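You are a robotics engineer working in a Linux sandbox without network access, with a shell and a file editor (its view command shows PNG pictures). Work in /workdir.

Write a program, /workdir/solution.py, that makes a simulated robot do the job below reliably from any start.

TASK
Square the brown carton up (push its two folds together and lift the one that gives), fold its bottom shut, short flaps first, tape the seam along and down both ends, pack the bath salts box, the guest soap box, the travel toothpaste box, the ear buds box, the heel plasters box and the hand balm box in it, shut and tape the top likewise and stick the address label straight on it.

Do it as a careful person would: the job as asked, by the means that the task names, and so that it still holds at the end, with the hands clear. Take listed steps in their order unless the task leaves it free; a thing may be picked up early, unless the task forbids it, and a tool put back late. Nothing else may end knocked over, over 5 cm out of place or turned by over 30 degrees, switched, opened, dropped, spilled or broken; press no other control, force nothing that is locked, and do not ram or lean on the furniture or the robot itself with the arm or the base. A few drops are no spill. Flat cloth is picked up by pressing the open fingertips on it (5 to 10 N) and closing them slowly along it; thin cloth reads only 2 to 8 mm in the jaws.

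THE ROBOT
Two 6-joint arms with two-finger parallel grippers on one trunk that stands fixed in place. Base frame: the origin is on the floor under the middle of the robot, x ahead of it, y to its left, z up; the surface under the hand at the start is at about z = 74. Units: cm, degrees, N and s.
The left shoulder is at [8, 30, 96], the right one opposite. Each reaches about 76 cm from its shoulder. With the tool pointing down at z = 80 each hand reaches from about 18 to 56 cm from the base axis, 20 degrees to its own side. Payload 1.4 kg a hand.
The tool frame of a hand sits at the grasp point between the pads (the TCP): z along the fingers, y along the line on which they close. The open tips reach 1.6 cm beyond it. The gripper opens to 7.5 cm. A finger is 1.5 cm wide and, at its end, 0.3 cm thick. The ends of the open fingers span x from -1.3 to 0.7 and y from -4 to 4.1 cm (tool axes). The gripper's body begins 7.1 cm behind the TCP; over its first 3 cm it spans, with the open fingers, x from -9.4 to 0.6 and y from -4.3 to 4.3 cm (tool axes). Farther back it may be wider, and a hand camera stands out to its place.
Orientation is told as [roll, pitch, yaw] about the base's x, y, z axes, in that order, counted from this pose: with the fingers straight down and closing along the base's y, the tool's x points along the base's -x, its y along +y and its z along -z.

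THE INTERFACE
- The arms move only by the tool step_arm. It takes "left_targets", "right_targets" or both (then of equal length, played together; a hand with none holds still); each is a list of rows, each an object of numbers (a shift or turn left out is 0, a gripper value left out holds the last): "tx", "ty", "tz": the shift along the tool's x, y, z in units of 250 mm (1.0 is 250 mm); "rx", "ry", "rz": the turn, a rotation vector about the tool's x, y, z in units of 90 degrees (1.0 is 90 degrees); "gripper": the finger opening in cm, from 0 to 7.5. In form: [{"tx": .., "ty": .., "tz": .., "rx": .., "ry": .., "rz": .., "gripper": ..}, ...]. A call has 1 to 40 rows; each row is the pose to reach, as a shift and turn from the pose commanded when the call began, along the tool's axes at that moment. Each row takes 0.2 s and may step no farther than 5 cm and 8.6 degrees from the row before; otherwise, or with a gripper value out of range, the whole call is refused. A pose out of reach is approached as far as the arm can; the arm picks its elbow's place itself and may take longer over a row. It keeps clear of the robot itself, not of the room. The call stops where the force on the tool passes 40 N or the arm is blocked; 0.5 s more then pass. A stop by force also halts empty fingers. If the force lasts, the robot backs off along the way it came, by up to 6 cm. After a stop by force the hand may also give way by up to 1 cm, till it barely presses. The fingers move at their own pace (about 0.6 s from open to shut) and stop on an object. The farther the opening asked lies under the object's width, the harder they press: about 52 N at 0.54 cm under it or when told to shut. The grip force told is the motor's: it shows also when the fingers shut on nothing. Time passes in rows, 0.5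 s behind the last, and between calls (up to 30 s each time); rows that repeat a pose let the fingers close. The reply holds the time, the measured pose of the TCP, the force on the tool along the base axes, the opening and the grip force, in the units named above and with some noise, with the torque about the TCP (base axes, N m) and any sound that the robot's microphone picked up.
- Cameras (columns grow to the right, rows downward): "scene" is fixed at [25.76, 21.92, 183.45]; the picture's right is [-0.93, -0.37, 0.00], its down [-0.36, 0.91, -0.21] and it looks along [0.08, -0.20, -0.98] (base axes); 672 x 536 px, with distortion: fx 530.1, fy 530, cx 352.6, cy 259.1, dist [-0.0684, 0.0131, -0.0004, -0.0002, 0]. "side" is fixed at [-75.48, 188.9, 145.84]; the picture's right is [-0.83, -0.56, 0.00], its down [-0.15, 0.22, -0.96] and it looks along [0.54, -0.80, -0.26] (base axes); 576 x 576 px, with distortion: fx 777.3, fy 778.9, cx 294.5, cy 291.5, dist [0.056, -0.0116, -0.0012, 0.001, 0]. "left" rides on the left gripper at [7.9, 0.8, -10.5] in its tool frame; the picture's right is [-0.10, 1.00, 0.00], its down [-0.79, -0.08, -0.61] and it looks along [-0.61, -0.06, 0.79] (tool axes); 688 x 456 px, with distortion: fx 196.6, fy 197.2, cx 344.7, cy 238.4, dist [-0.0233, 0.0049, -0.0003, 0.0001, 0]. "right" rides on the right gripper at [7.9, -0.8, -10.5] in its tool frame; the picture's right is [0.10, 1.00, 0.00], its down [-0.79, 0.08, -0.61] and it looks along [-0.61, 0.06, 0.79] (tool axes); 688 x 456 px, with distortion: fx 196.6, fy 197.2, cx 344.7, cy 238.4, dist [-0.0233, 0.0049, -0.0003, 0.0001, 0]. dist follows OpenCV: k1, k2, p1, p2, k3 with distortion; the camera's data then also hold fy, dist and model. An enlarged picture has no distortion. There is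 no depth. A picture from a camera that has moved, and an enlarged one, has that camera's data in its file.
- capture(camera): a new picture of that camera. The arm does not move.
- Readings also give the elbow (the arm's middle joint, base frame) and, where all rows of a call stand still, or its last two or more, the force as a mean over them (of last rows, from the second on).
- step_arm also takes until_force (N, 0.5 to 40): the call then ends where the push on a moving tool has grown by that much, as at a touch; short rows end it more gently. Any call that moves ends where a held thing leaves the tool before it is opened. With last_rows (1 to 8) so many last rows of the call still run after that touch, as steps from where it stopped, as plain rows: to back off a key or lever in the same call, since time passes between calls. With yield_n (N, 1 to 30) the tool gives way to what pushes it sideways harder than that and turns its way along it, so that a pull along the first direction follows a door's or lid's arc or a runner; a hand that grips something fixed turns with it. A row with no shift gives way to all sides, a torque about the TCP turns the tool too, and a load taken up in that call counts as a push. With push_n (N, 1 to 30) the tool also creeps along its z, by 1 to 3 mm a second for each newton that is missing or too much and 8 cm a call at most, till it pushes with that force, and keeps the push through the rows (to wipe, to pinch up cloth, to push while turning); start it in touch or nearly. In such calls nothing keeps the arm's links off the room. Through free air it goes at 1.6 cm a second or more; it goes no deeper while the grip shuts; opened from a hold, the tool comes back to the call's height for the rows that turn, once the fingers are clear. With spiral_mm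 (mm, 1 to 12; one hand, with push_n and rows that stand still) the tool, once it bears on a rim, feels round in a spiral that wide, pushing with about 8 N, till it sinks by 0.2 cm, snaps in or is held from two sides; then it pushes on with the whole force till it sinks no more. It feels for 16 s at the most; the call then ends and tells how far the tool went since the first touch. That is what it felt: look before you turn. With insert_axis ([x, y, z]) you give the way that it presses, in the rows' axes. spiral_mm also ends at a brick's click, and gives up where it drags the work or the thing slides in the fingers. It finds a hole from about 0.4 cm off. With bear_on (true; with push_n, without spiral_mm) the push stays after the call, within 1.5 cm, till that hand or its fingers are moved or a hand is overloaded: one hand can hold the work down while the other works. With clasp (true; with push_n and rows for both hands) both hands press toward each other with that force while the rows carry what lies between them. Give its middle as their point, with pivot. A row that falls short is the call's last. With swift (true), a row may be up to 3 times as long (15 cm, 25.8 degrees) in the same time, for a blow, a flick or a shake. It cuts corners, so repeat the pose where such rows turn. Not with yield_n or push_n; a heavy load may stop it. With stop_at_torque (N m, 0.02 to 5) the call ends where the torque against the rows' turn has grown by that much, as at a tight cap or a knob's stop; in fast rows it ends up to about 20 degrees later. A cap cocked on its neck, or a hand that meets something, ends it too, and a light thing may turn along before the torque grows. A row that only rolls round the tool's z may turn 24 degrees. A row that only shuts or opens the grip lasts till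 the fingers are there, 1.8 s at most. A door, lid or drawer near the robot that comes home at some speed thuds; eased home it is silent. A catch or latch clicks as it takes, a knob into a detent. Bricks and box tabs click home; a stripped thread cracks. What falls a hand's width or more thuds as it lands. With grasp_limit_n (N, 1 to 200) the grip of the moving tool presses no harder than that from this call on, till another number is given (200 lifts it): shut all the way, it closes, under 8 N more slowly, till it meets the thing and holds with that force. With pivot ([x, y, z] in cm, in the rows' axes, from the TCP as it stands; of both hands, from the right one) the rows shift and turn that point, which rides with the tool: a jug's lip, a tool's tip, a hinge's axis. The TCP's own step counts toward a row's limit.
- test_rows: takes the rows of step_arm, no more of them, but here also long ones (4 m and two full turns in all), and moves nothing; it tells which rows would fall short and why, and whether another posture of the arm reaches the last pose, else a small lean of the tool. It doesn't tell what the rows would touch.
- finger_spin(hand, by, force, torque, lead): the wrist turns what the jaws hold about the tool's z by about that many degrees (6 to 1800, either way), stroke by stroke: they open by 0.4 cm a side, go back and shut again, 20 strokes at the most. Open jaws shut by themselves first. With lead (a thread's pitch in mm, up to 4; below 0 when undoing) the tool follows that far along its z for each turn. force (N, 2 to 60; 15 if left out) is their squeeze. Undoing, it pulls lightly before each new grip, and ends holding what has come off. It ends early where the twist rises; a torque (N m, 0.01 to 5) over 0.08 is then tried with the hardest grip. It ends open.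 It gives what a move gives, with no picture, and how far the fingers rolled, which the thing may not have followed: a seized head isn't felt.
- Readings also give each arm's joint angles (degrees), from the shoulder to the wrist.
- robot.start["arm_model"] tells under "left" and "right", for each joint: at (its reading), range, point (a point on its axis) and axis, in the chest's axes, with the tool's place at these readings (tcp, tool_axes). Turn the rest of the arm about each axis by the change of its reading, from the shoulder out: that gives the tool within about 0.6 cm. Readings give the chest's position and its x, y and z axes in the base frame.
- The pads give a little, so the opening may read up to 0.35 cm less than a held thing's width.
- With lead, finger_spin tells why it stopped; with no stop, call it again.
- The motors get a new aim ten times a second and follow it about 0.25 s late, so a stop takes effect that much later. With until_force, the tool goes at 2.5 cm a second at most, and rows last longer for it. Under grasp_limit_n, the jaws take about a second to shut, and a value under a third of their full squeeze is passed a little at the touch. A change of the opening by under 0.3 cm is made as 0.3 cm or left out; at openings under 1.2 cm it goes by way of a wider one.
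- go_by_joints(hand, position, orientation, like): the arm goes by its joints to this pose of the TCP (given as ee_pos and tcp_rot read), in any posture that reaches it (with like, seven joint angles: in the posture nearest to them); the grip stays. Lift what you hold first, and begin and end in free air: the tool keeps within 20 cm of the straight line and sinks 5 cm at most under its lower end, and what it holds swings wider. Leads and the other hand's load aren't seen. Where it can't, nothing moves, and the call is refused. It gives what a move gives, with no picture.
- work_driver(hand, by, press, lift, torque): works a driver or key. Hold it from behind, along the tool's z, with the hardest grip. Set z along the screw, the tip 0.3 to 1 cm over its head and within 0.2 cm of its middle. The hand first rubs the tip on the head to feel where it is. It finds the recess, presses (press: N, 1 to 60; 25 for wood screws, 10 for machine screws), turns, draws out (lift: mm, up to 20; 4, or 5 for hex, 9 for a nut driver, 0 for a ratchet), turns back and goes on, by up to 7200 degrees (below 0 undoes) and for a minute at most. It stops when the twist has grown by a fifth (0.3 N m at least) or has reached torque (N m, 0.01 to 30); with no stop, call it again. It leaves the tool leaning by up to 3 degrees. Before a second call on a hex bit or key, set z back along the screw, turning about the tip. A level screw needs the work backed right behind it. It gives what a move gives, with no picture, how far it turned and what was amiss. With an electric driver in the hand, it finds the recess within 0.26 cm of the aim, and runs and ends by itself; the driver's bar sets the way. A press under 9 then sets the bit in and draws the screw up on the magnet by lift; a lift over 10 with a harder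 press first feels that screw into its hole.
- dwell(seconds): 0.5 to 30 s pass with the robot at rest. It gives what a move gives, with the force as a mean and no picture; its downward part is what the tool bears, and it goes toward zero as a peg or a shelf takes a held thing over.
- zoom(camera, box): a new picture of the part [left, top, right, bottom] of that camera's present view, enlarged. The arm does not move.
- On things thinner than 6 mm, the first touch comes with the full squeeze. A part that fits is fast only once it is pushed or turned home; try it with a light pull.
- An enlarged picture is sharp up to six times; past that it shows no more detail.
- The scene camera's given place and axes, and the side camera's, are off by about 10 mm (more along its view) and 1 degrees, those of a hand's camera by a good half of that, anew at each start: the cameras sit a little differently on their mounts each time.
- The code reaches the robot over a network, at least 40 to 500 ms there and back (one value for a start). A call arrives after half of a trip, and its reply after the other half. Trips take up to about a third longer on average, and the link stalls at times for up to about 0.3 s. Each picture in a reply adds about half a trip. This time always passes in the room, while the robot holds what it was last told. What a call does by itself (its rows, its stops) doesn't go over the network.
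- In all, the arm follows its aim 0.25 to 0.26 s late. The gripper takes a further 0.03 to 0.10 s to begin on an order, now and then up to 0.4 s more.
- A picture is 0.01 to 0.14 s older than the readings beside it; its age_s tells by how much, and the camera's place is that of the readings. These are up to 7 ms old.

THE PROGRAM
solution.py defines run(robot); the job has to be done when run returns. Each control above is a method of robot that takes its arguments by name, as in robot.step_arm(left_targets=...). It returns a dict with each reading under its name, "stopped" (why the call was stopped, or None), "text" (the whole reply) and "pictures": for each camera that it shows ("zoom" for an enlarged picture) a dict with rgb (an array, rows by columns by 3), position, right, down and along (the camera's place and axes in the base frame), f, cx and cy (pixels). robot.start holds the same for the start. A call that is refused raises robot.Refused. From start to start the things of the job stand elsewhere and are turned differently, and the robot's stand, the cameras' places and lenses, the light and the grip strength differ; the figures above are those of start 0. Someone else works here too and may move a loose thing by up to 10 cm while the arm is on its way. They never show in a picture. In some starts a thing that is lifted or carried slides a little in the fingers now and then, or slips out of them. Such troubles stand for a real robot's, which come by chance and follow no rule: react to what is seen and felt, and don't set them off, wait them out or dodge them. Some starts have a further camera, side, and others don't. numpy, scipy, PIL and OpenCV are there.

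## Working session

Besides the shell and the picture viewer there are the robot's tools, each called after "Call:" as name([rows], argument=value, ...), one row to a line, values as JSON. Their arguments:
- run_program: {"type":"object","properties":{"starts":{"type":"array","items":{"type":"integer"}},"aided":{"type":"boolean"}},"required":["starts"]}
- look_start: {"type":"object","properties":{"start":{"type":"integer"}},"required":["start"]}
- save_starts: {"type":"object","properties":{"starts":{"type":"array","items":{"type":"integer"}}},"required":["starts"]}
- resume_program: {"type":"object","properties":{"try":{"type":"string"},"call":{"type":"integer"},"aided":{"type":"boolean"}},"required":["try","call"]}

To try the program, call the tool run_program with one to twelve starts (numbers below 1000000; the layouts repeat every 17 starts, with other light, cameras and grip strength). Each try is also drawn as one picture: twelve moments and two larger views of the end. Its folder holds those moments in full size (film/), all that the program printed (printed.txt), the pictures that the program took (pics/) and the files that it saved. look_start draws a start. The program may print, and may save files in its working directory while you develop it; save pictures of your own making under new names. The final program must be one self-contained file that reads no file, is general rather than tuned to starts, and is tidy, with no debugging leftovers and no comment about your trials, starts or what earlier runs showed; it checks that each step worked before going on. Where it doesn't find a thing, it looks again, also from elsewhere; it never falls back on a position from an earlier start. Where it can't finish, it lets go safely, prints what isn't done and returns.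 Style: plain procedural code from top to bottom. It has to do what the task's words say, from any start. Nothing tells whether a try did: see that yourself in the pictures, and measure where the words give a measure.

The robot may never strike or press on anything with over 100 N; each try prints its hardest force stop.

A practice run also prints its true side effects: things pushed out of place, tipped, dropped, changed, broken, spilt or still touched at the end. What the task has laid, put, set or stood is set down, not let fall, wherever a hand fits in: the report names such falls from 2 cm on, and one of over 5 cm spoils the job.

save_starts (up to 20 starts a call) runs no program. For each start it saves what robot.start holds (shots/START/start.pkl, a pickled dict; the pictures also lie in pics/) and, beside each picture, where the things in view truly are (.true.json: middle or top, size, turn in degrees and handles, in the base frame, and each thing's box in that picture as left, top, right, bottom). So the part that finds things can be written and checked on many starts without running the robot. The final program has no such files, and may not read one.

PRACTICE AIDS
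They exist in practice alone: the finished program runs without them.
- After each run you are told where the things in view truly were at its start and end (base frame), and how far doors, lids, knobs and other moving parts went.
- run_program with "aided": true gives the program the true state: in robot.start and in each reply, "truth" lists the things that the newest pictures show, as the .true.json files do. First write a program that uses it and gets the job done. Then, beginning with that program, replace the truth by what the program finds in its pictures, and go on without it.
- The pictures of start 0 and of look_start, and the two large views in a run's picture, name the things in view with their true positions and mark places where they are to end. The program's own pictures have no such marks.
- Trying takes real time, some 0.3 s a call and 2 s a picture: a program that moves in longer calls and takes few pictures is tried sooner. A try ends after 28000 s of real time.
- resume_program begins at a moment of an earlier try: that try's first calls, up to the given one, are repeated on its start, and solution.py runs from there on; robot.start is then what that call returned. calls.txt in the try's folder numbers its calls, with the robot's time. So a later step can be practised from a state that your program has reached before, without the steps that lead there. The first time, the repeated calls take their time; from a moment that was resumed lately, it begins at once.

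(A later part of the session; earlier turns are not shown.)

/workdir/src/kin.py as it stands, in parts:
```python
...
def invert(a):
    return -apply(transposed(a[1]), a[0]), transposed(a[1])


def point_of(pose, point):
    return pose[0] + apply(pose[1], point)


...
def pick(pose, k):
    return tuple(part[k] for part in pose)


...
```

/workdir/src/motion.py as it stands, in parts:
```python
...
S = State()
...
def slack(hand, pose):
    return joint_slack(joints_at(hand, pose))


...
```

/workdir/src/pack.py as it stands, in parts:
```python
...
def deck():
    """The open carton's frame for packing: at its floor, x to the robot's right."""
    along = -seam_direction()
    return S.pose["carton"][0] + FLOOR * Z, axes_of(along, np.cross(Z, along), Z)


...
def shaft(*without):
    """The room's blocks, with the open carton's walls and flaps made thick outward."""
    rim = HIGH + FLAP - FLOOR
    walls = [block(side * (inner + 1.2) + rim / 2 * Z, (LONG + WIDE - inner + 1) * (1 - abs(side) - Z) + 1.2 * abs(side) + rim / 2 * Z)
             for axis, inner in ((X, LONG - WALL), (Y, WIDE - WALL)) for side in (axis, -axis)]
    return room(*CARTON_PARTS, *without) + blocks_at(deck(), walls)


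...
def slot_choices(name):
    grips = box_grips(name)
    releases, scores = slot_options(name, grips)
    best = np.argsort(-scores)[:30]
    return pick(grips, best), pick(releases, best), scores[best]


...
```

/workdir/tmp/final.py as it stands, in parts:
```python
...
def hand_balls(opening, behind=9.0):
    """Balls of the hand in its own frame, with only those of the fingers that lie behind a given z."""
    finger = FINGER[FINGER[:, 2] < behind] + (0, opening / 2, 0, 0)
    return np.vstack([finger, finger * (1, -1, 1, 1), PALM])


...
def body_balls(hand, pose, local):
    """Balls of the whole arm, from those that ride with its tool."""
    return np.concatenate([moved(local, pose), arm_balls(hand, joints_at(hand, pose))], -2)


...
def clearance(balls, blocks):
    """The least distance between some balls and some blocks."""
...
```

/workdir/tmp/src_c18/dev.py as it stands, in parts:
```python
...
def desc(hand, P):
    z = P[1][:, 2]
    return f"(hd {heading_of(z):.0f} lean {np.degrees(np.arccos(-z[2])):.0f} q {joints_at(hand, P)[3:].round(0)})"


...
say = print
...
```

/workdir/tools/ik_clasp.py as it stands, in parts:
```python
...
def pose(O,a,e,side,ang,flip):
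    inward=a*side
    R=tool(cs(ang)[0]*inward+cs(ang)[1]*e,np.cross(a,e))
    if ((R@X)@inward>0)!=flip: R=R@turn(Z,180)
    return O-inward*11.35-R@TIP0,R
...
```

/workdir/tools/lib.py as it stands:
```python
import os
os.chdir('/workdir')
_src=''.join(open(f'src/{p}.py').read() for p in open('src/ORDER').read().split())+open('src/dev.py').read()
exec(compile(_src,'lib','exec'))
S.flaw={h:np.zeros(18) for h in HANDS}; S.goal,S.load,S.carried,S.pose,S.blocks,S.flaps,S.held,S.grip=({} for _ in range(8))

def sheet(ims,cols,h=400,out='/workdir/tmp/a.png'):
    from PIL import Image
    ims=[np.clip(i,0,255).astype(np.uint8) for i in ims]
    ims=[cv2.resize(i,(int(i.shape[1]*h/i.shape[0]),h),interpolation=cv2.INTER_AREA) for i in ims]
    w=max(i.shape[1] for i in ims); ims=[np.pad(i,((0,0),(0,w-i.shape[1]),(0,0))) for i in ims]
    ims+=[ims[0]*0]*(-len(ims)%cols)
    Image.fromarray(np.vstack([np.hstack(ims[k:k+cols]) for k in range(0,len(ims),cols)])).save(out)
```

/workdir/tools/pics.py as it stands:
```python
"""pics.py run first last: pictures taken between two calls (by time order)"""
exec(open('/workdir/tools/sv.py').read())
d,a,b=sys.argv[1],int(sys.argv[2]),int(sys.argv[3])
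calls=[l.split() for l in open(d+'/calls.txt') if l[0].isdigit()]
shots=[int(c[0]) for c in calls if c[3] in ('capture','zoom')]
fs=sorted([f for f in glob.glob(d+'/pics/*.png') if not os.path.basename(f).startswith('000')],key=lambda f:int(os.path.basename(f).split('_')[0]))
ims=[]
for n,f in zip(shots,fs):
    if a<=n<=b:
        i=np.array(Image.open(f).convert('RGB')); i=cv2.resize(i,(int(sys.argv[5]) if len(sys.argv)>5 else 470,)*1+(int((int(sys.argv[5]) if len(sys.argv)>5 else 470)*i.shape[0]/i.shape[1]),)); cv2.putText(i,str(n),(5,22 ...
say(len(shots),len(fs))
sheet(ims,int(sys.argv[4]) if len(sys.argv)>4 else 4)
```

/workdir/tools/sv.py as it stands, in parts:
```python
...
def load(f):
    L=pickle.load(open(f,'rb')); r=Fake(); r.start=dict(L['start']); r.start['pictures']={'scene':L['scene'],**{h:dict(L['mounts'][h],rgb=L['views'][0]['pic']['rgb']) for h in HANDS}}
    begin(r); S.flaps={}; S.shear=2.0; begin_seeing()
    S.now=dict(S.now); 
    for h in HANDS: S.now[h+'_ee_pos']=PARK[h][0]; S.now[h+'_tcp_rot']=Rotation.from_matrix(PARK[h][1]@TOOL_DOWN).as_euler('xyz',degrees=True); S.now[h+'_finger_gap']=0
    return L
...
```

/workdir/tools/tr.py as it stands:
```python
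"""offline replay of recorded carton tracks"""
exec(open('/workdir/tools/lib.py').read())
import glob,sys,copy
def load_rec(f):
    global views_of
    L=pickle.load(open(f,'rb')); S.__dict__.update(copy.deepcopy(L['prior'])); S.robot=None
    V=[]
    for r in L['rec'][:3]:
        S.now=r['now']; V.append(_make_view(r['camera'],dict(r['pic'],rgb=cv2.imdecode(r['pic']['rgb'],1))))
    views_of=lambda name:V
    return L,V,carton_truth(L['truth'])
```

```bash
cd /workdir; for s in 74 76 94 81 83 68 72 70 80 78 90 82; do echo "$s $(grep -E ' 40 th' runs/121_start$s/log.txt | awk '{printf "%s ", $3}') | $(grep -E ' inside ' runs/121_start$s/log.txt | awk '{printf "%s %s/%s  ", substr($3,1,4),$(NF-1),$NF}')"; done; python3 tools/pics.py runs/121_start76 682 683 2 500 ; grep -n " in: " runs/121_start90/log.txt | tail -2 | cut -c1-330
```

```text
74 th=2.0 th=28.6  | heel 94.8/225.0  trav 52.5/105.0  gues 84.9/225.0  bath 61.5/225.0  hand 74.5/225.0  ear 77.8/210.0  
76 th=2.0 th=33.3  | heel 95.8/225.0  trav 54.9/180.0  gues 88.1/195.0  bath 67.6/225.0  hand 0.0/135.0  hand 0.0/180.0  hand 0.0/174.2  hand 0.0/175.5  hand 0.0/175.0  
94 th=33.9  | heel 90.4/225.0  trav 56.4/90.0  gues 87.1/225.0  bath 72.0/225.0  hand 86.9/225.0  ear 76.3/225.0  
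81 th=33.0  | heel 96.9/225.0  trav 51.8/90.0  gues 88.8/225.0  bath 57.4/210.0  hand 92.0/225.0  ear 78.9/225.0  
83 th=32.6  | heel 96.3/210.0  trav 5.9/15.0  trav 0.0/0.0  gues 74.1/225.0  bath 63.9/98.0  hand 83.0/225.0  ear 71.8/210.0  
68 th=2.0 th=2.0 th=28.4  | heel 94.9/225.0  trav 41.4/165.0  gues 83.8/225.0  bath 69.2/225.0  hand 97.3/195.0  ear 77.6/225.0  
72 th=32.2  | heel 94.2/225.0  trav 31.9/225.0  gues 84.4/225.0  bath 63.7/225.0  hand 70.7/225.0  ear 78.2/225.0  
70 th=2.0 th=29.3  | heel 94.0/225.0  trav 51.5/135.0  gues 78.5/225.0  bath 66.8/225.0  hand 81.9/225.0  ear 80.3/225.0  
80 th=32.3  | heel 94.9/225.0  trav 53.4/105.0  gues 83.4/225.0  bath 63.5/225.0  hand 84.4/225.0  ear 77.5/225.0  
78 th=32.7  | heel 95.4/225.0  trav 36.7/135.0  gues 86.3/225.0  bath 55.4/225.0  hand 80.0/150.0  ear 77.9/225.0  
90 th=32.7  | heel 93.5/225.0  trav 44.7/225.0  gues 79.5/225.0  bath 76.8/225.0  hand 83.4/180.0  ear 72.7/225.0  
82 th=32.9  | heel 92.5/225.0  trav 58.7/105.0  gues 80.4/225.0  bath 52.2/225.0  hand 83.9/225.0  ear 77.8/225.0  
358 358
244:702 in: ear b [-0.1 -0.3  1.6] 4 16
246:708 in: heel  [-0.3  1.1 -0. ] 5 0 | trave [ 0.5 -0.2 -0. ] -29 2 | guest [-0.6  0.2 -0. ] -1 0 | bath  [-0.1  0.4  1.3] -4 16 | hand  [0.1 0.2 0.1] -4 2 | ear b [-0.1 -0.3  1.6] 5 16
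```

```bash
cd /workdir && ls runs/121_start76/pics | awk -F_ '$1>=0' | wc -l; cat tools/pics.py | head -30; grep -n "" runs/121_start76/calls.txt | sed -n 678,684p; grep -nE "pack |INHAND| in: |shift|TROUBLE|seen from| gap " runs/121_start90/log.txt | sed -n '/pack heel/,$p' | head -42 | cut -c1-250
```

```text
724
"""pics.py run first last: pictures taken between two calls (by time order)"""
exec(open('/workdir/tools/sv.py').read())
d,a,b=sys.argv[1],int(sys.argv[2]),int(sys.argv[3])
calls=[l.split() for l in open(d+'/calls.txt') if l[0].isdigit()]
shots=[int(c[0]) for c in calls if c[3] in ('capture','zoom')]
fs=sorted([f for f in glob.glob(d+'/pics/*.png') if not os.path.basename(f).startswith('000')],key=lambda f:int(os.path.basename(f).split('_')[0]))
ims=[]
for n,f in zip(shots,fs):
    if a<=n<=b:
        i=np.array(Image.open(f).convert('RGB')); i=cv2.resize(i,(int(sys.argv[5]) if len(sys.argv)>5 else 470,)*1+(int((int(sys.argv[5]) if len(sys.argv)>5 else 470)*i.shape[0]/i.shape[1]),)); cv2.putText(i,str(n),(5,22),0,0.7,(255,0,0),2); ims.append(i)
say(len(shots),len(fs))
sheet(ims,int(sys.argv[4]) if len(sys.argv)>4 else 4)
678:678 1581.5 s step_arm
679:679 1582.3 s step_arm
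680:680 1582.4 s zoom
681:681 1582.5 s zoom
682:682 1582.7 s zoom
683:683 1582.9 s zoom
684:684 1584.5 s dwell
160:524 pack heel plasters box 1.0 0.6 [-1.1  0.   1. ] (hd -0 lean 36 q [21. 27. 48.]) (hd -38 lean 41 q [11. 34. 85.])
161:528 seen from right 77.8 [0.3 0.1 0.1] 0.4
162:530 gap 4.9 5.0 [-0.1  0.2 -0. ]
164:534 INHAND heel plasters box prior [ 0.2 -0.4  0. ] seen [ 0.3 -0.5 -0. ] turned 0.5
165:535 in: heel  [-0.1 -0.2  1.2] -1 21 hand off [-0.  -0.1 -0. ]
166:536 in: heel  [-0.   0.1 -0. ] -1 0
168:541 in: heel  [-0.   0.1 -0. ] -1 0
170:DONE pack the heel plasters box cpu 3 == checkpoint 11 at call 542 t=1314.7
173:547 shift travel toothpaste box left [4.4 1.5] (hd 28 lean 48 q [-25.   5.   4.]) (hd 0 lean 48 q [-21. -28. -32.]) [40.   7.  75.4]
174:550 seen from left 84.4 [ 0.6 -0.4 -0.2] 3.7
175:552 gap 3.3 3.4 [0.2 0.1 0.1]
177:562 pack travel toothpaste box 1.0 0.2 [ 3.2 -0.   1.6] (hd -0 lean 6 q [59.  3. 48.]) (hd 161 lean 8 q [ 54.  -7. -89.])
178:565 seen from right 79.6 [ 0.2  0.1 -0. ] 0.2
179:567 gap 3.3 3.4 [0.1 0.3 0.4]
181:571 INHAND travel toothpaste box prior [ 0.2  0.1 -0.4] seen [ 0.1  0.2 -0.1] turned 1.1
182:572 in: trave [ 0.4 -0.1  1.7] 0 6 hand off [-0.  -0.1 -0. ]
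183:573 in: trave [ 0.4 -0.3 -0. ] 1 0
185:579 in: heel  [-0.1  0.1 -0. ] -1 0 | trave [ 0.5 -0.3 -0. ] 2 0
187:DONE pack the travel toothpaste box cpu 4 == checkpoint 12 at call 580 t=1403.6
189:583 shift guest soap box left [4.4 1.5] (hd -164 lean 6 q [51.  1.  0.]) (hd -160 lean 6 q [ 55.   6. -48.]) [40.   7.  75.5]
190:586 seen from left 78.7 [ 0.1 -0.1 -0.3] 0.1
191:588 gap 5.2 5.2 [0.1 0.1 0. ]
193:597 pack guest soap box 1.0 -0.1 [-3.3  0.   1.6] (hd 20 lean 18 q [36.  7. 28.]) (hd -82 lean 19 q [53. 18. 82.])
194:601 seen from right 78.7 [ 0.4  0.3 -0. ] 0.0
195:603 gap 5.2 5.2 [0.  0.1 0.1]
197:607 INHAND guest soap box prior [ 0.2 -0.3 -0.1] seen [ 0.3 -0.4 -0.1] turned 0.7
198:608 in: guest [-1.6  0.7  3.6] 1 6 hand off [0.1 1.4 2.5]
199:609 in: guest [-1.4  0.6  1.2] 3 18
201:614 in: heel  [-0.2 -0.  -0. ] -1 0 | trave [ 0.4 -0.3  0.1] 1 4 | guest [-1.   0.4  1.2] 2 18
203:DONE pack the guest soap box cpu 3 == checkpoint 13 at call 615 t=1474.1
205:618 shift bath salts box left [4.4 1.5] (hd 41 lean 30 q [ 19. -19. -39.]) (hd -40 lean 30 q [2. 5. 5.]) [40.  7. 76.]
206:621 seen from left 78.4 [ 0.3 -0.  -0.3] 0.5
207:623 gap 5.1 5.2 [ 0.  -0.1  0.1]
209:633 pack bath salts box 1.0 0.8 [-0.8  0.   2.2] (hd -41 lean 12 q [ 68.  11. -84.]) (hd 56 lean 24 q [ 21. -17.  78.])
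210:637 seen from right 80.4 [-0.1  0.2 -0.2] 0.1
211:639 gap 5.1 5.2 [-0.1  0.2  0.2]
213:644 INHAND bath salts box prior [ 0.2 -0.  -0.4] seen [ 0.2 -0.3  0. ] turned 0.7
214:645 in: bath  [-0.1 -0.4  2. ] -5 25 hand off [-0.1  0.3  0.2]
215:646 in: bath  [-0.2 -0.1  1.6] -5 19
217:651 in: heel  [-0.3  1.  -0. ] 5 0 | trave [ 0.7 -0.3  0.1] -26 4 | guest [-0.9  0.4  1.3] 4 40 | bath  [-0.1  0.4  1.3] -5 18
219:DONE pack the bath salts box cpu 4 == checkpoint 14 at call 652 t=1557.4
221:654 shift hand balm box right [4.1 0.6] (hd -28 lean 24 q [44.  1.  0.]) (hd 60 lean 24 q [ 30.  -7. -13.]) [40.  7. 76.]
```

View /workdir/tmp/a.png

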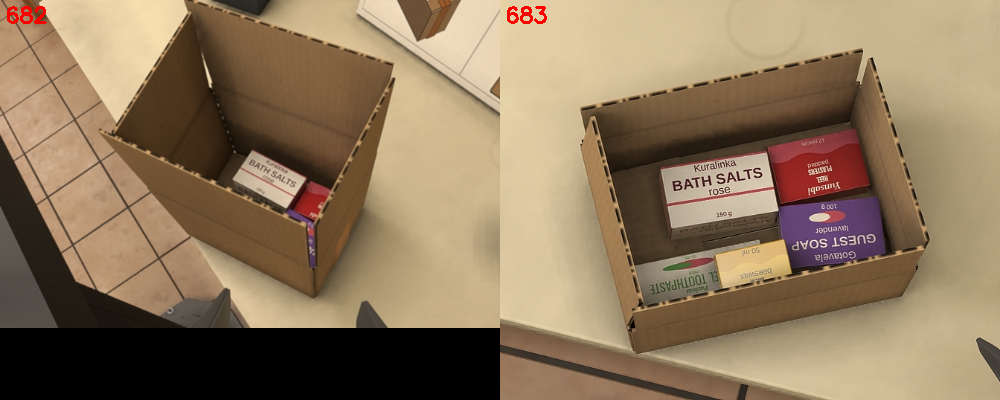

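```bash
cd /workdir && for b in "guest soap" "travel tooth" ; do for d in runs/117_* runs/121_*; do awk -v b="$b" -v d=${d:5} '$0 ~ " pack "b{p=$0; sub(/.* box /,"",p); sub(/\(hd[^)]*\) /,"",p)} p && /hand off/{h=$0; sub(/^[0-9]+ in: [a-z ]+/,"",h); getline; g=$0; sub(/^[0-9]+ in: [a-z ]+/,"",g); print d, p, "|", h, "|", g; p=""}' $d/log.txt; done; echo; done | sed 's/_start//; s/hand off//'
```

```text
11735 1.0 -0.1 [-0.2  0.   1.3] (hd -72 lean 36 q [42. 35. 87.]) | [-0.8  1.4  1.2] 1 3  [ 1.   0.8 -0. ] |   [call 662 text: right hand out of reach, approached as far as the arm can: row 1 (row 1: the arm can't take that pose from this posture; short by 0.0 cm and 3.0 degrees)]
11736 1.0 -0.1 [-0.2  0.   1.3] (hd -73 lean 36 q [44. 35. 88.]) | [-0.6  1.1  1.5] -0 4  [0.7 0.6 0.2] | [-0.5  1.  -0. ] 1 0
11745 1.0 -0.1 [-0.2  0.   1.3] (hd -73 lean 36 q [42. 36. 85.]) | [-0.3  0.7  1.4] 0 4  [0.7 0.6 0. ] | [-0.3  0.7 -0. ] 0 0
11746 1.0 -0.0 [-1.   0.   1.4] (hd -75 lean 31 q [48. 31. 83.]) | [-0.6 -0.2  1. ] -0 6  [-0.2  0.2 -0.2] | [-0.6 -0.3 -0. ] -0 0
11750 1.0 -0.1 [-1.   0.   1.4] (hd -75 lean 31 q [48. 29. 87.]) | [-0.7  0.3  1.2] 1 5  [ 0.1  0.5 -0.2] | [-0.8  0.2 -0. ] 1 0
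11754 1.0 -0.1 [-1.   0.   1.4] (hd -74 lean 31 q [47. 30. 77.]) | [ 0.2 -0.2  1. ] 0 7  [-0.1  0.  -0.1] | [ 0.2 -0.3 -0. ] 0 0
11756 1.0 -0.0 [-3.3  0.   1.6] (hd -82 lean 19 q [53. 18. 82.]) | [-0.1 -0.4  1.3] -1 6  [-0.3  0.1  0.1] | [-0.1 -0.5 -0. ] 0 0
11758 1.0 -0.1 [-0.2  0.   1.3] (hd -73 lean 36 q [42. 34. 85.]) | [0.  1.6 2.1] 3 7  [1.4 0.5 0.4] |   [call 608 text: right hand out of reach, approached as far as the arm can: row 1 (row 1: the arm can't take that pose from this posture; short by 0.0 cm and 4.0 degrees)]
11761 1.0 -0.1 [-1.   0.   1.4] (hd -75 lean 31 q [49. 30. 87.]) | [-0.6  0.2  1.2] 1 6  [ 0.1  0.4 -0.2] | [-0.6 -0.  -0. ] -0 0
11765 1.0 -0.1 [-0.2  0.   1.3] (hd -72 lean 36 q [44. 37. 89.]) | [-0.6  1.1  1.6] 0 4  [0.8 0.7 0.1] | [-0.6  1.1 -0. ] 0 0
12168 1.0 -0.0 [-1.   0.   1.4] (hd -75 lean 31 q [50. 30. 87.]) | [-0.3 -0.1  1.4] -0 6  [-0.2  0.  -0.1] | [-0.3 -0.2 -0. ] 1 0
12170 1.0 0.0 [-0.2  0.   1.3] (hd -73 lean 36 q [45. 35. 89.]) | [-0.6  1.2  1.7] 1 4  [0.9 0.6 0.2] | [-0.6  1.  -0. ] 1 0
12172 1.0 0.1 [-3.3  0.   1.6] (hd -75 lean 19 q [54. 18. 77.]) | [-0.5  0.1  1.2] -0 6  [-0.1  0.  -0. ] | [-0.6 -0.  -0. ] -0 0
12174 1.0 -0.1 [-1.   0.   1.4] (hd -75 lean 31 q [47. 29. 87.]) | [-0.6  0.6  1.2] 1 5  [ 0.2  0.4 -0.2] | [-0.5  0.4 -0. ] -0 0
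12176 1.0 -0.2 [-0.2  0.   1.3] (hd -72 lean 36 q [43. 37. 86.]) | [-0.5  0.7  1.5] 0 4  [0.5 0.6 0.1] | [-0.6  0.6 -0. ] -1 0
12178 1.0 -0.2 [-1.   0.   1.4] (hd -75 lean 31 q [50. 30. 87.]) | [-0.6  0.3  1.1] 0 5  [ 0.1  0.5 -0.2] | [-0.7  0.3 -0. ] 0 0
12180 1.0 -0.0 [-1.   0.   1.4] (hd -75 lean 31 q [48. 31. 83.]) | [-0.6  0.1  1.1] -0 5  [ 0.1  0.3 -0.2] | [-0.6 -0.  -0. ] 1 0
12181 1.0 -0.1 [-1.   0.   1.4] (hd -75 lean 31 q [49. 30. 83.]) | [-0.5  0.   1. ] -0 6  [-0.1  0.1 -0.1] | [-0.6 -0.  -0. ] -0 0
12182 1.0 -0.1 [-0.2  0.   1.3] (hd -72 lean 36 q [43. 37. 88.]) | [-0.4  1.2  1.6] -1 3  [ 0.8  0.7 -0. ] | [-0.5  1.2 -0. ] -1 0
12183 1.0 -0.1 [-0.2  0.   1.3] (hd -73 lean 36 q [44. 37. 87.]) | [-0.4  1.   1.6] 0 4  [0.7 0.7 0.1] | [-0.5  0.9 -0. ] 0 0
12190 1.0 -0.1 [-3.3  0.   1.6] (hd -82 lean 19 q [53. 18. 82.]) | [-1.6  0.7  3.6] 1 6  [0.1 1.4 2.5] | [-1.4  0.6  1.2] 3 18
12194 1.0 -0.0 [-3.3  0.   1.6] (hd -83 lean 19 q [53. 17. 87.]) | [-0.4 -0.4  0.9] -1 8  [-0.3  0.1 -0.3] | [-0.5 -0.4 -0. ] -1 0

11735 1.0 0.3 [ 4.4 -0.   1.6] (hd -154 lean 9 q [ 50.  -2. -86.]) | [-0.4  0.6  2.1] -0 8  [0.3 0.3 0.4] | [-0.3  0.1 -0. ] 1 0
11736 1.0 0.3 [ 3.2 -0.   1.6] (hd 171 lean 11 q [ 52.  -8. -85.]) | [-0.4  0.3  1.6] -0 8  [0.1 0.1 0.2] | [-0.3  0.1 -0. ] -0 0
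11745 1.0 0.4 [ 4.4 -0.   1.6] (hd -154 lean 9 q [ 50.  -1. -88.]) | [0.3 0.3 1.8] -1 8  [0.3 0.3 0.3] | [ 0.3  0.1 -0. ] -1 0
11746 1.0 0.2 [ 3.2 -0.   1.6] (hd 160 lean 8 q [ 50.  -6. -89.]) | [ 0.1 -0.3  1.5] -0 6  [-0.1 -0.  -0.1] | [ 0.2 -0.5 -0. ] -0 0
11750 0.7 0.2 [ 3.2 -0.   1.6] (hd 160 lean 8 q [ 51.  -8. -85.]) | [-0.1 -0.1  1.4] 0 6  [-0.1 -0.1 -0. ] | [-0.3 -0.4 -0. ] 1 0
11754 1.0 0.2 [ 3.2 -0.   1.6] (hd 161 lean 8 q [ 51.  -8. -95.]) | [ 0.2 -0.4  1.7] 1 6  [-0.2 -0.1  0. ] | [ 0.3 -0.5 -0. ] 2 0
11756 1.0 0.2 [ 3.2 -0.   1.6] (hd 161 lean 8 q [ 53.  -7. -89.]) | [ 0.  -0.3  1.3] -1 7  [-0.3 -0.  -0.1] | [ 0.  -0.5 -0. ] 1 0
11758 1.0 0.3 [ 3.2 -0.   1.6] (hd 172 lean 11 q [ 51.  -9. -88.]) | [0.5 0.2 1.9] 0 9  [0.3 0.1 0.2] | [ 0.4 -0.1 -0. ] 0 0
11761 1.0 0.2 [ 3.2 -0.   1.6] (hd 160 lean 8 q [ 52.  -7. -84.]) | [-0.2 -0.3  1.4] 1 6  [-0.  -0.1 -0. ] | [-0.3 -0.5 -0. ] 1 0
11765 1.0 0.3 [ 3.2 -0.   1.6] (hd 172 lean 11 q [ 52.  -6. -85.]) | [-0.2  0.6  1.6] 0 8  [0.3 0.2 0.1] | [-0.2  0.3 -0. ] 0 0
12168 1.0 0.2 [ 3.2 -0.   1.6] (hd 160 lean 8 q [ 52.  -7. -85.]) | [-0.3 -0.2  1.6] 0 6  [-0.2 -0.  -0.1] | [-0.2 -0.5 -0. ] 0 0
12170 1.0 0.3 [ 3.2 -0.   1.6] (hd 172 lean 11 q [ 52.  -8. -85.]) | [-0.3  0.3  1.8] 0 8  [0.2 0.1 0.1] | [-0.2  0.2 -0. ] 0 0
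12172 1.0 -0.1 [ 0.8 -0.   1.4] (hd 122 lean 24 q [ 53. -25. -92.]) | [-0.7  0.3  2.4] 0 2  [0.1 0.4 0.9] | [-0.6  0.2 -0. ] 0 0
12174 1.0 0.2 [ 3.2 -0.   1.6] (hd 160 lean 8 q [ 49.  -8. -85.]) | [0.1 0.1 1.6] -0 6  [ 0.1 -0.1 -0. ] | [ 0.2 -0.2 -0. ] 2 0
12176 1.0 0.4 [ 4.4 -0.   1.6] (hd -154 lean 9 q [ 51.  -1. -86.]) | [-0.2  0.3  1.9] 0 8  [0.2 0.2 0.4] | [-0.2  0.1 -0. ] -1 0
12178 1.0 0.2 [ 3.2 -0.   1.6] (hd 161 lean 8 q [ 52.  -7. -85.]) | [-0.5 -0.2  1.4] 0 7  [-0.  -0.  -0.2] | [-0.4 -0.5 -0. ] 1 0
12180 1.0 0.2 [ 3.2 -0.   1.6] (hd 160 lean 8 q [ 50.  -6. -89.]) | [ 0.3 -0.1  1. ] -2 6  [-0.   0.2 -0. ] | [ 0.3 -0.2 -0. ] -1 0
12181 1.0 0.2 [ 3.2 -0.   1.6] (hd 160 lean 8 q [ 51.  -8. -89.]) | [-0.1 -0.   1.6] -0 6  [-0.  -0.1  0. ] | [-0.  -0.4 -0. ] -2 0
12182 1.0 0.3 [ 3.2 -0.   1.6] (hd 172 lean 11 q [ 52.  -6. -85.]) | [-0.3  0.5  1.7] 0 8  [0.3 0.2 0. ] | [-0.3  0.3 -0. ] 1 0
12183 1.0 0.3 [ 4.4 -0.   1.6] (hd -154 lean 9 q [ 51.  -1. -86.]) | [0.1 0.6 2.3] -1 8  [0.5 0.2 0.3] | [-0.   0.4 -0. ] -1 0
12190 1.0 0.2 [ 3.2 -0.   1.6] (hd 161 lean 8 q [ 54.  -7. -89.]) | [ 0.4 -0.1  1.7] 0 6  [-0.  -0.1 -0. ] | [ 0.4 -0.3 -0. ] 1 0
12194 1.0 0.2 [ 3.2 -0.   1.6] (hd 160 lean 8 q [ 53.  -8. -85.]) | [0.3 0.1 1.6] -1 6  [ 0.1 -0.  -0.1] | [ 0.4 -0.2 -0. ] -4 1
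```

```bash
cd /workdir && export OMP_NUM_THREADS=1 && sed -n 198,202p runs/121_start90/log.txt | cut -c1-220; cat > tmp/sl1.py <<'EOF'
exec(open('/workdir/tools/tr.py').read())
def ck(f):
    n,d=pickle.load(open(f,'rb')); S.__dict__.update(d); S.robot=None
ck('runs/121_start90/ck_12.pkl')
name='guest soap box'
say(S.flaps, S.pose['carton'][0], S.shear)
grips,rel,sc=slot_choices(name)
D=invert(deck())
for k in range(0,30,3):
    p=pick(rel,k); loc=hand_balls(5.9); b=body_balls('right',p,loc)
    cl=np.array([clearance(b[i:i+1],shaft(name)) for i in range(len(b))]); o=np.argsort(cl)[:3]
    say(k,sc[k].round(2),pick(grips,k)[0].round(1),desc('right',p),'slack',slack('right',p).round(0),[(int(i),float(cl[i].round(2)),point_of(D,b[i,:3]).round(1).tolist()) for i in o])
say(len(loc))
EOF
python3 tmp/sl1.py
```

```text
608 in: guest [-1.6  0.7  3.6] 1 6 hand off [0.1 1.4 2.5]
609 in: guest [-1.4  0.6  1.2] 3 18
614 TRACK true [ 43.2 -14.4  79.2] hd -64 up [-0.  0.  1.] th 87 rb=90 rt=-1 | prior (0.2,-0.3,-0.0) hd -0.1 sh 0  | seen (0.1,0.0,-0.0) hd 0.0 sh 0  0.83
614 in: heel  [-0.2 -0.  -0. ] -1 0 | trave [ 0.4 -0.3  0.1] 1 4 | guest [-1.   0.4  1.2] 2 18
615 inside guest soap box 79.5 225.0
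{('left', 'top'): 0.0, ('right', 'top'): 0.0, ('back', 'top'): 0.0, ('front', 'top'): 0.0, ('left', 'bottom'): 90.0, ('right', 'bottom'): 90.0, ('back', 'bottom'): 90.0, ('front', 'bottom'): 90.0} [ 43.44 -14.73  79.22] 87.53397776637979
0 -0.11 [-3.3  0.   1.6] (hd -82 lean 19 q [53. 18. 82.]) slack 35.0 [(0, 0.04, [3.4, 0.8, 2.6]), (1, 0.24, [4.2, 0.8, 2.9]), (33, 0.27, [1.7, -6.1, 10.7])]
3 -0.21 [-1.7  0.   1.5] (hd -78 lean 25 q [52. 24. 82.]) slack 36.0 [(37, -0.11, [10.0, -5.8, 14.0]), (18, -0.11, [10.0, 3.5, 13.1]), (0, 0.02, [5.1, 0.8, 2.6])]
6 -0.26 [-1.1  0.   1.3] (hd -69 lean 36 q [45. 36. 86.]) slack 32.0 [(33, -0.2, [2.1, -6.6, 9.5]), (34, -0.14, [3.8, -6.5, 10.7]), (35, -0.07, [5.5, -6.5, 11.9])]
9 -0.45 [-2.4  0.   1.6] (hd -74 lean 18 q [48. 18. 81.]) slack 37.0 [(37, -0.35, [10.3, -6.4, 13.3]), (18, -0.35, [10.3, 2.9, 12.8]), (33, -0.15, [2.5, -6.5, 10.5])]
12 -0.54 [-2.   0.   1.3] (hd -69 lean 36 q [46. 36. 88.]) slack 30.0 [(64, -0.46, [-9.5, -2.0, 8.8]), (33, -0.2, [1.2, -6.6, 9.5]), (34, -0.14, [2.9, -6.5, 10.7])]
15 -0.56 [ 0.2 -0.   1.6] (hd -65 lean 30 q [ 40.  29. -86.]) slack 32.0 [(14, -0.55, [3.3, -7.0, 9.5]), (17, -0.55, [-2.0, -7.0, 6.2]), (18, -0.55, [-4.0, -7.0, 5.6])]
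18 -0.56 [ 0.4 -0.   1.6] (hd -65 lean 24 q [ 40.  23. -89.]) slack 29.0 [(15, -0.55, [2.1, -7.0, 9.0]), (18, -0.55, [-3.6, -7.0, 6.8]), (16, -0.55, [0.2, -7.0, 8.1])]
21 -0.56 [-0.5  0.   1.6] (hd -65 lean 24 q [ 41.  23. -87.]) slack 31.0 [(15, -0.55, [1.2, -7.0, 9.0]), (18, -0.55, [-4.5, -7.0, 6.8]), (16, -0.55, [-0.7, -7.0, 8.1])]
24 -0.57 [ 0.8 -0.   1.4] (hd -65 lean 42 q [ 39.  41. -82.]) slack 36.0 [(17, -0.55, [-1.6, -7.0, 4.2]), (18, -0.55, [-3.4, -7.0, 3.2]), (15, -0.55, [1.3, -7.0, 7.1])]
27 -0.59 [-1.2  0.   1.7] (hd -65 lean 18 q [ 42.  17. -88.]) slack 30.0 [(14, -0.55, [3.0, -7.0, 10.2]), (17, -0.55, [-2.8, -7.0, 8.1]), (16, -0.55, [-1.0, -7.0, 8.9])]
65
```

```bash
cd /workdir && export OMP_NUM_THREADS=1 && grep -n -B6 -A2 "stayed on the feeder" runs/121_start81/log.txt | head -12 | cut -c1-200; sed -n 912,924p runs/121_start81/calls.txt | tr '\n' ';'; python3 tools/pics.py runs/121_start81 914 922 3 420
```

```text
294-902 brighter [-3.1 -4.  -3.6] redder [2.2 2.2 2.3]
295-908 brighter [ 0.   0.2 -0.1] redder [1.1 0.9 0.9]
296-DONE tape the top cpu 4 == checkpoint 19 at call 908 t=2269.3
297-910 SEEN label 0.1,-0.1,-0 moved 0.3
298-910 label 2.5 0.0 78.0 -90.0
299-914 SEEN label 0.2,-0.1,-0 moved 0.1
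300:922 TROUBLE Trouble('the label stayed on the feeder') @ put_label_on:2871 > take_label:2765  th=88.2 bb=90 bt=90 ft=90 lt=90 rt=90 [52.3, -1.2, 79.2] -27.0 90
301:Trouble: the label stayed on the feeder
302-928 TRACK true [49.  -8.2 79.2] hd -27 up [-0. -0.  1.] th 88 bb=90 bt=90 ft=90 lt=90 rt=90 | prior (-0.1,-0.2,-0.0) hd -0.0 sh 0  | seen (-0.0,-0.3,-0.0) hd -0.1 sh 0  0.79
303-972 TROUBLE Trouble('the label is nowhere to be seen') @ put_label_on:2871 > take_label:2741 > relocate:3195 > relocate:1366 > search:1329  th=88.2 bb=90 bt=90 ft=90 lb=90 lt=90 [52.3, -1.2, 79.2]
912 2279.2 s step_arm;913 2279.4 s zoom;914 2279.8 s zoom;915 2282.2 s step_arm;916 2283.2 s step_arm;917 2284.1 s step_arm;918 2285.0 s step_arm;919 2287.1 s step_arm;920 2294.3 s step_arm;921 2294.6 s zoom;922 2294.9 s zoom;923 2296.7 s dwell;924 2303.7 s step_arm;385 385
```

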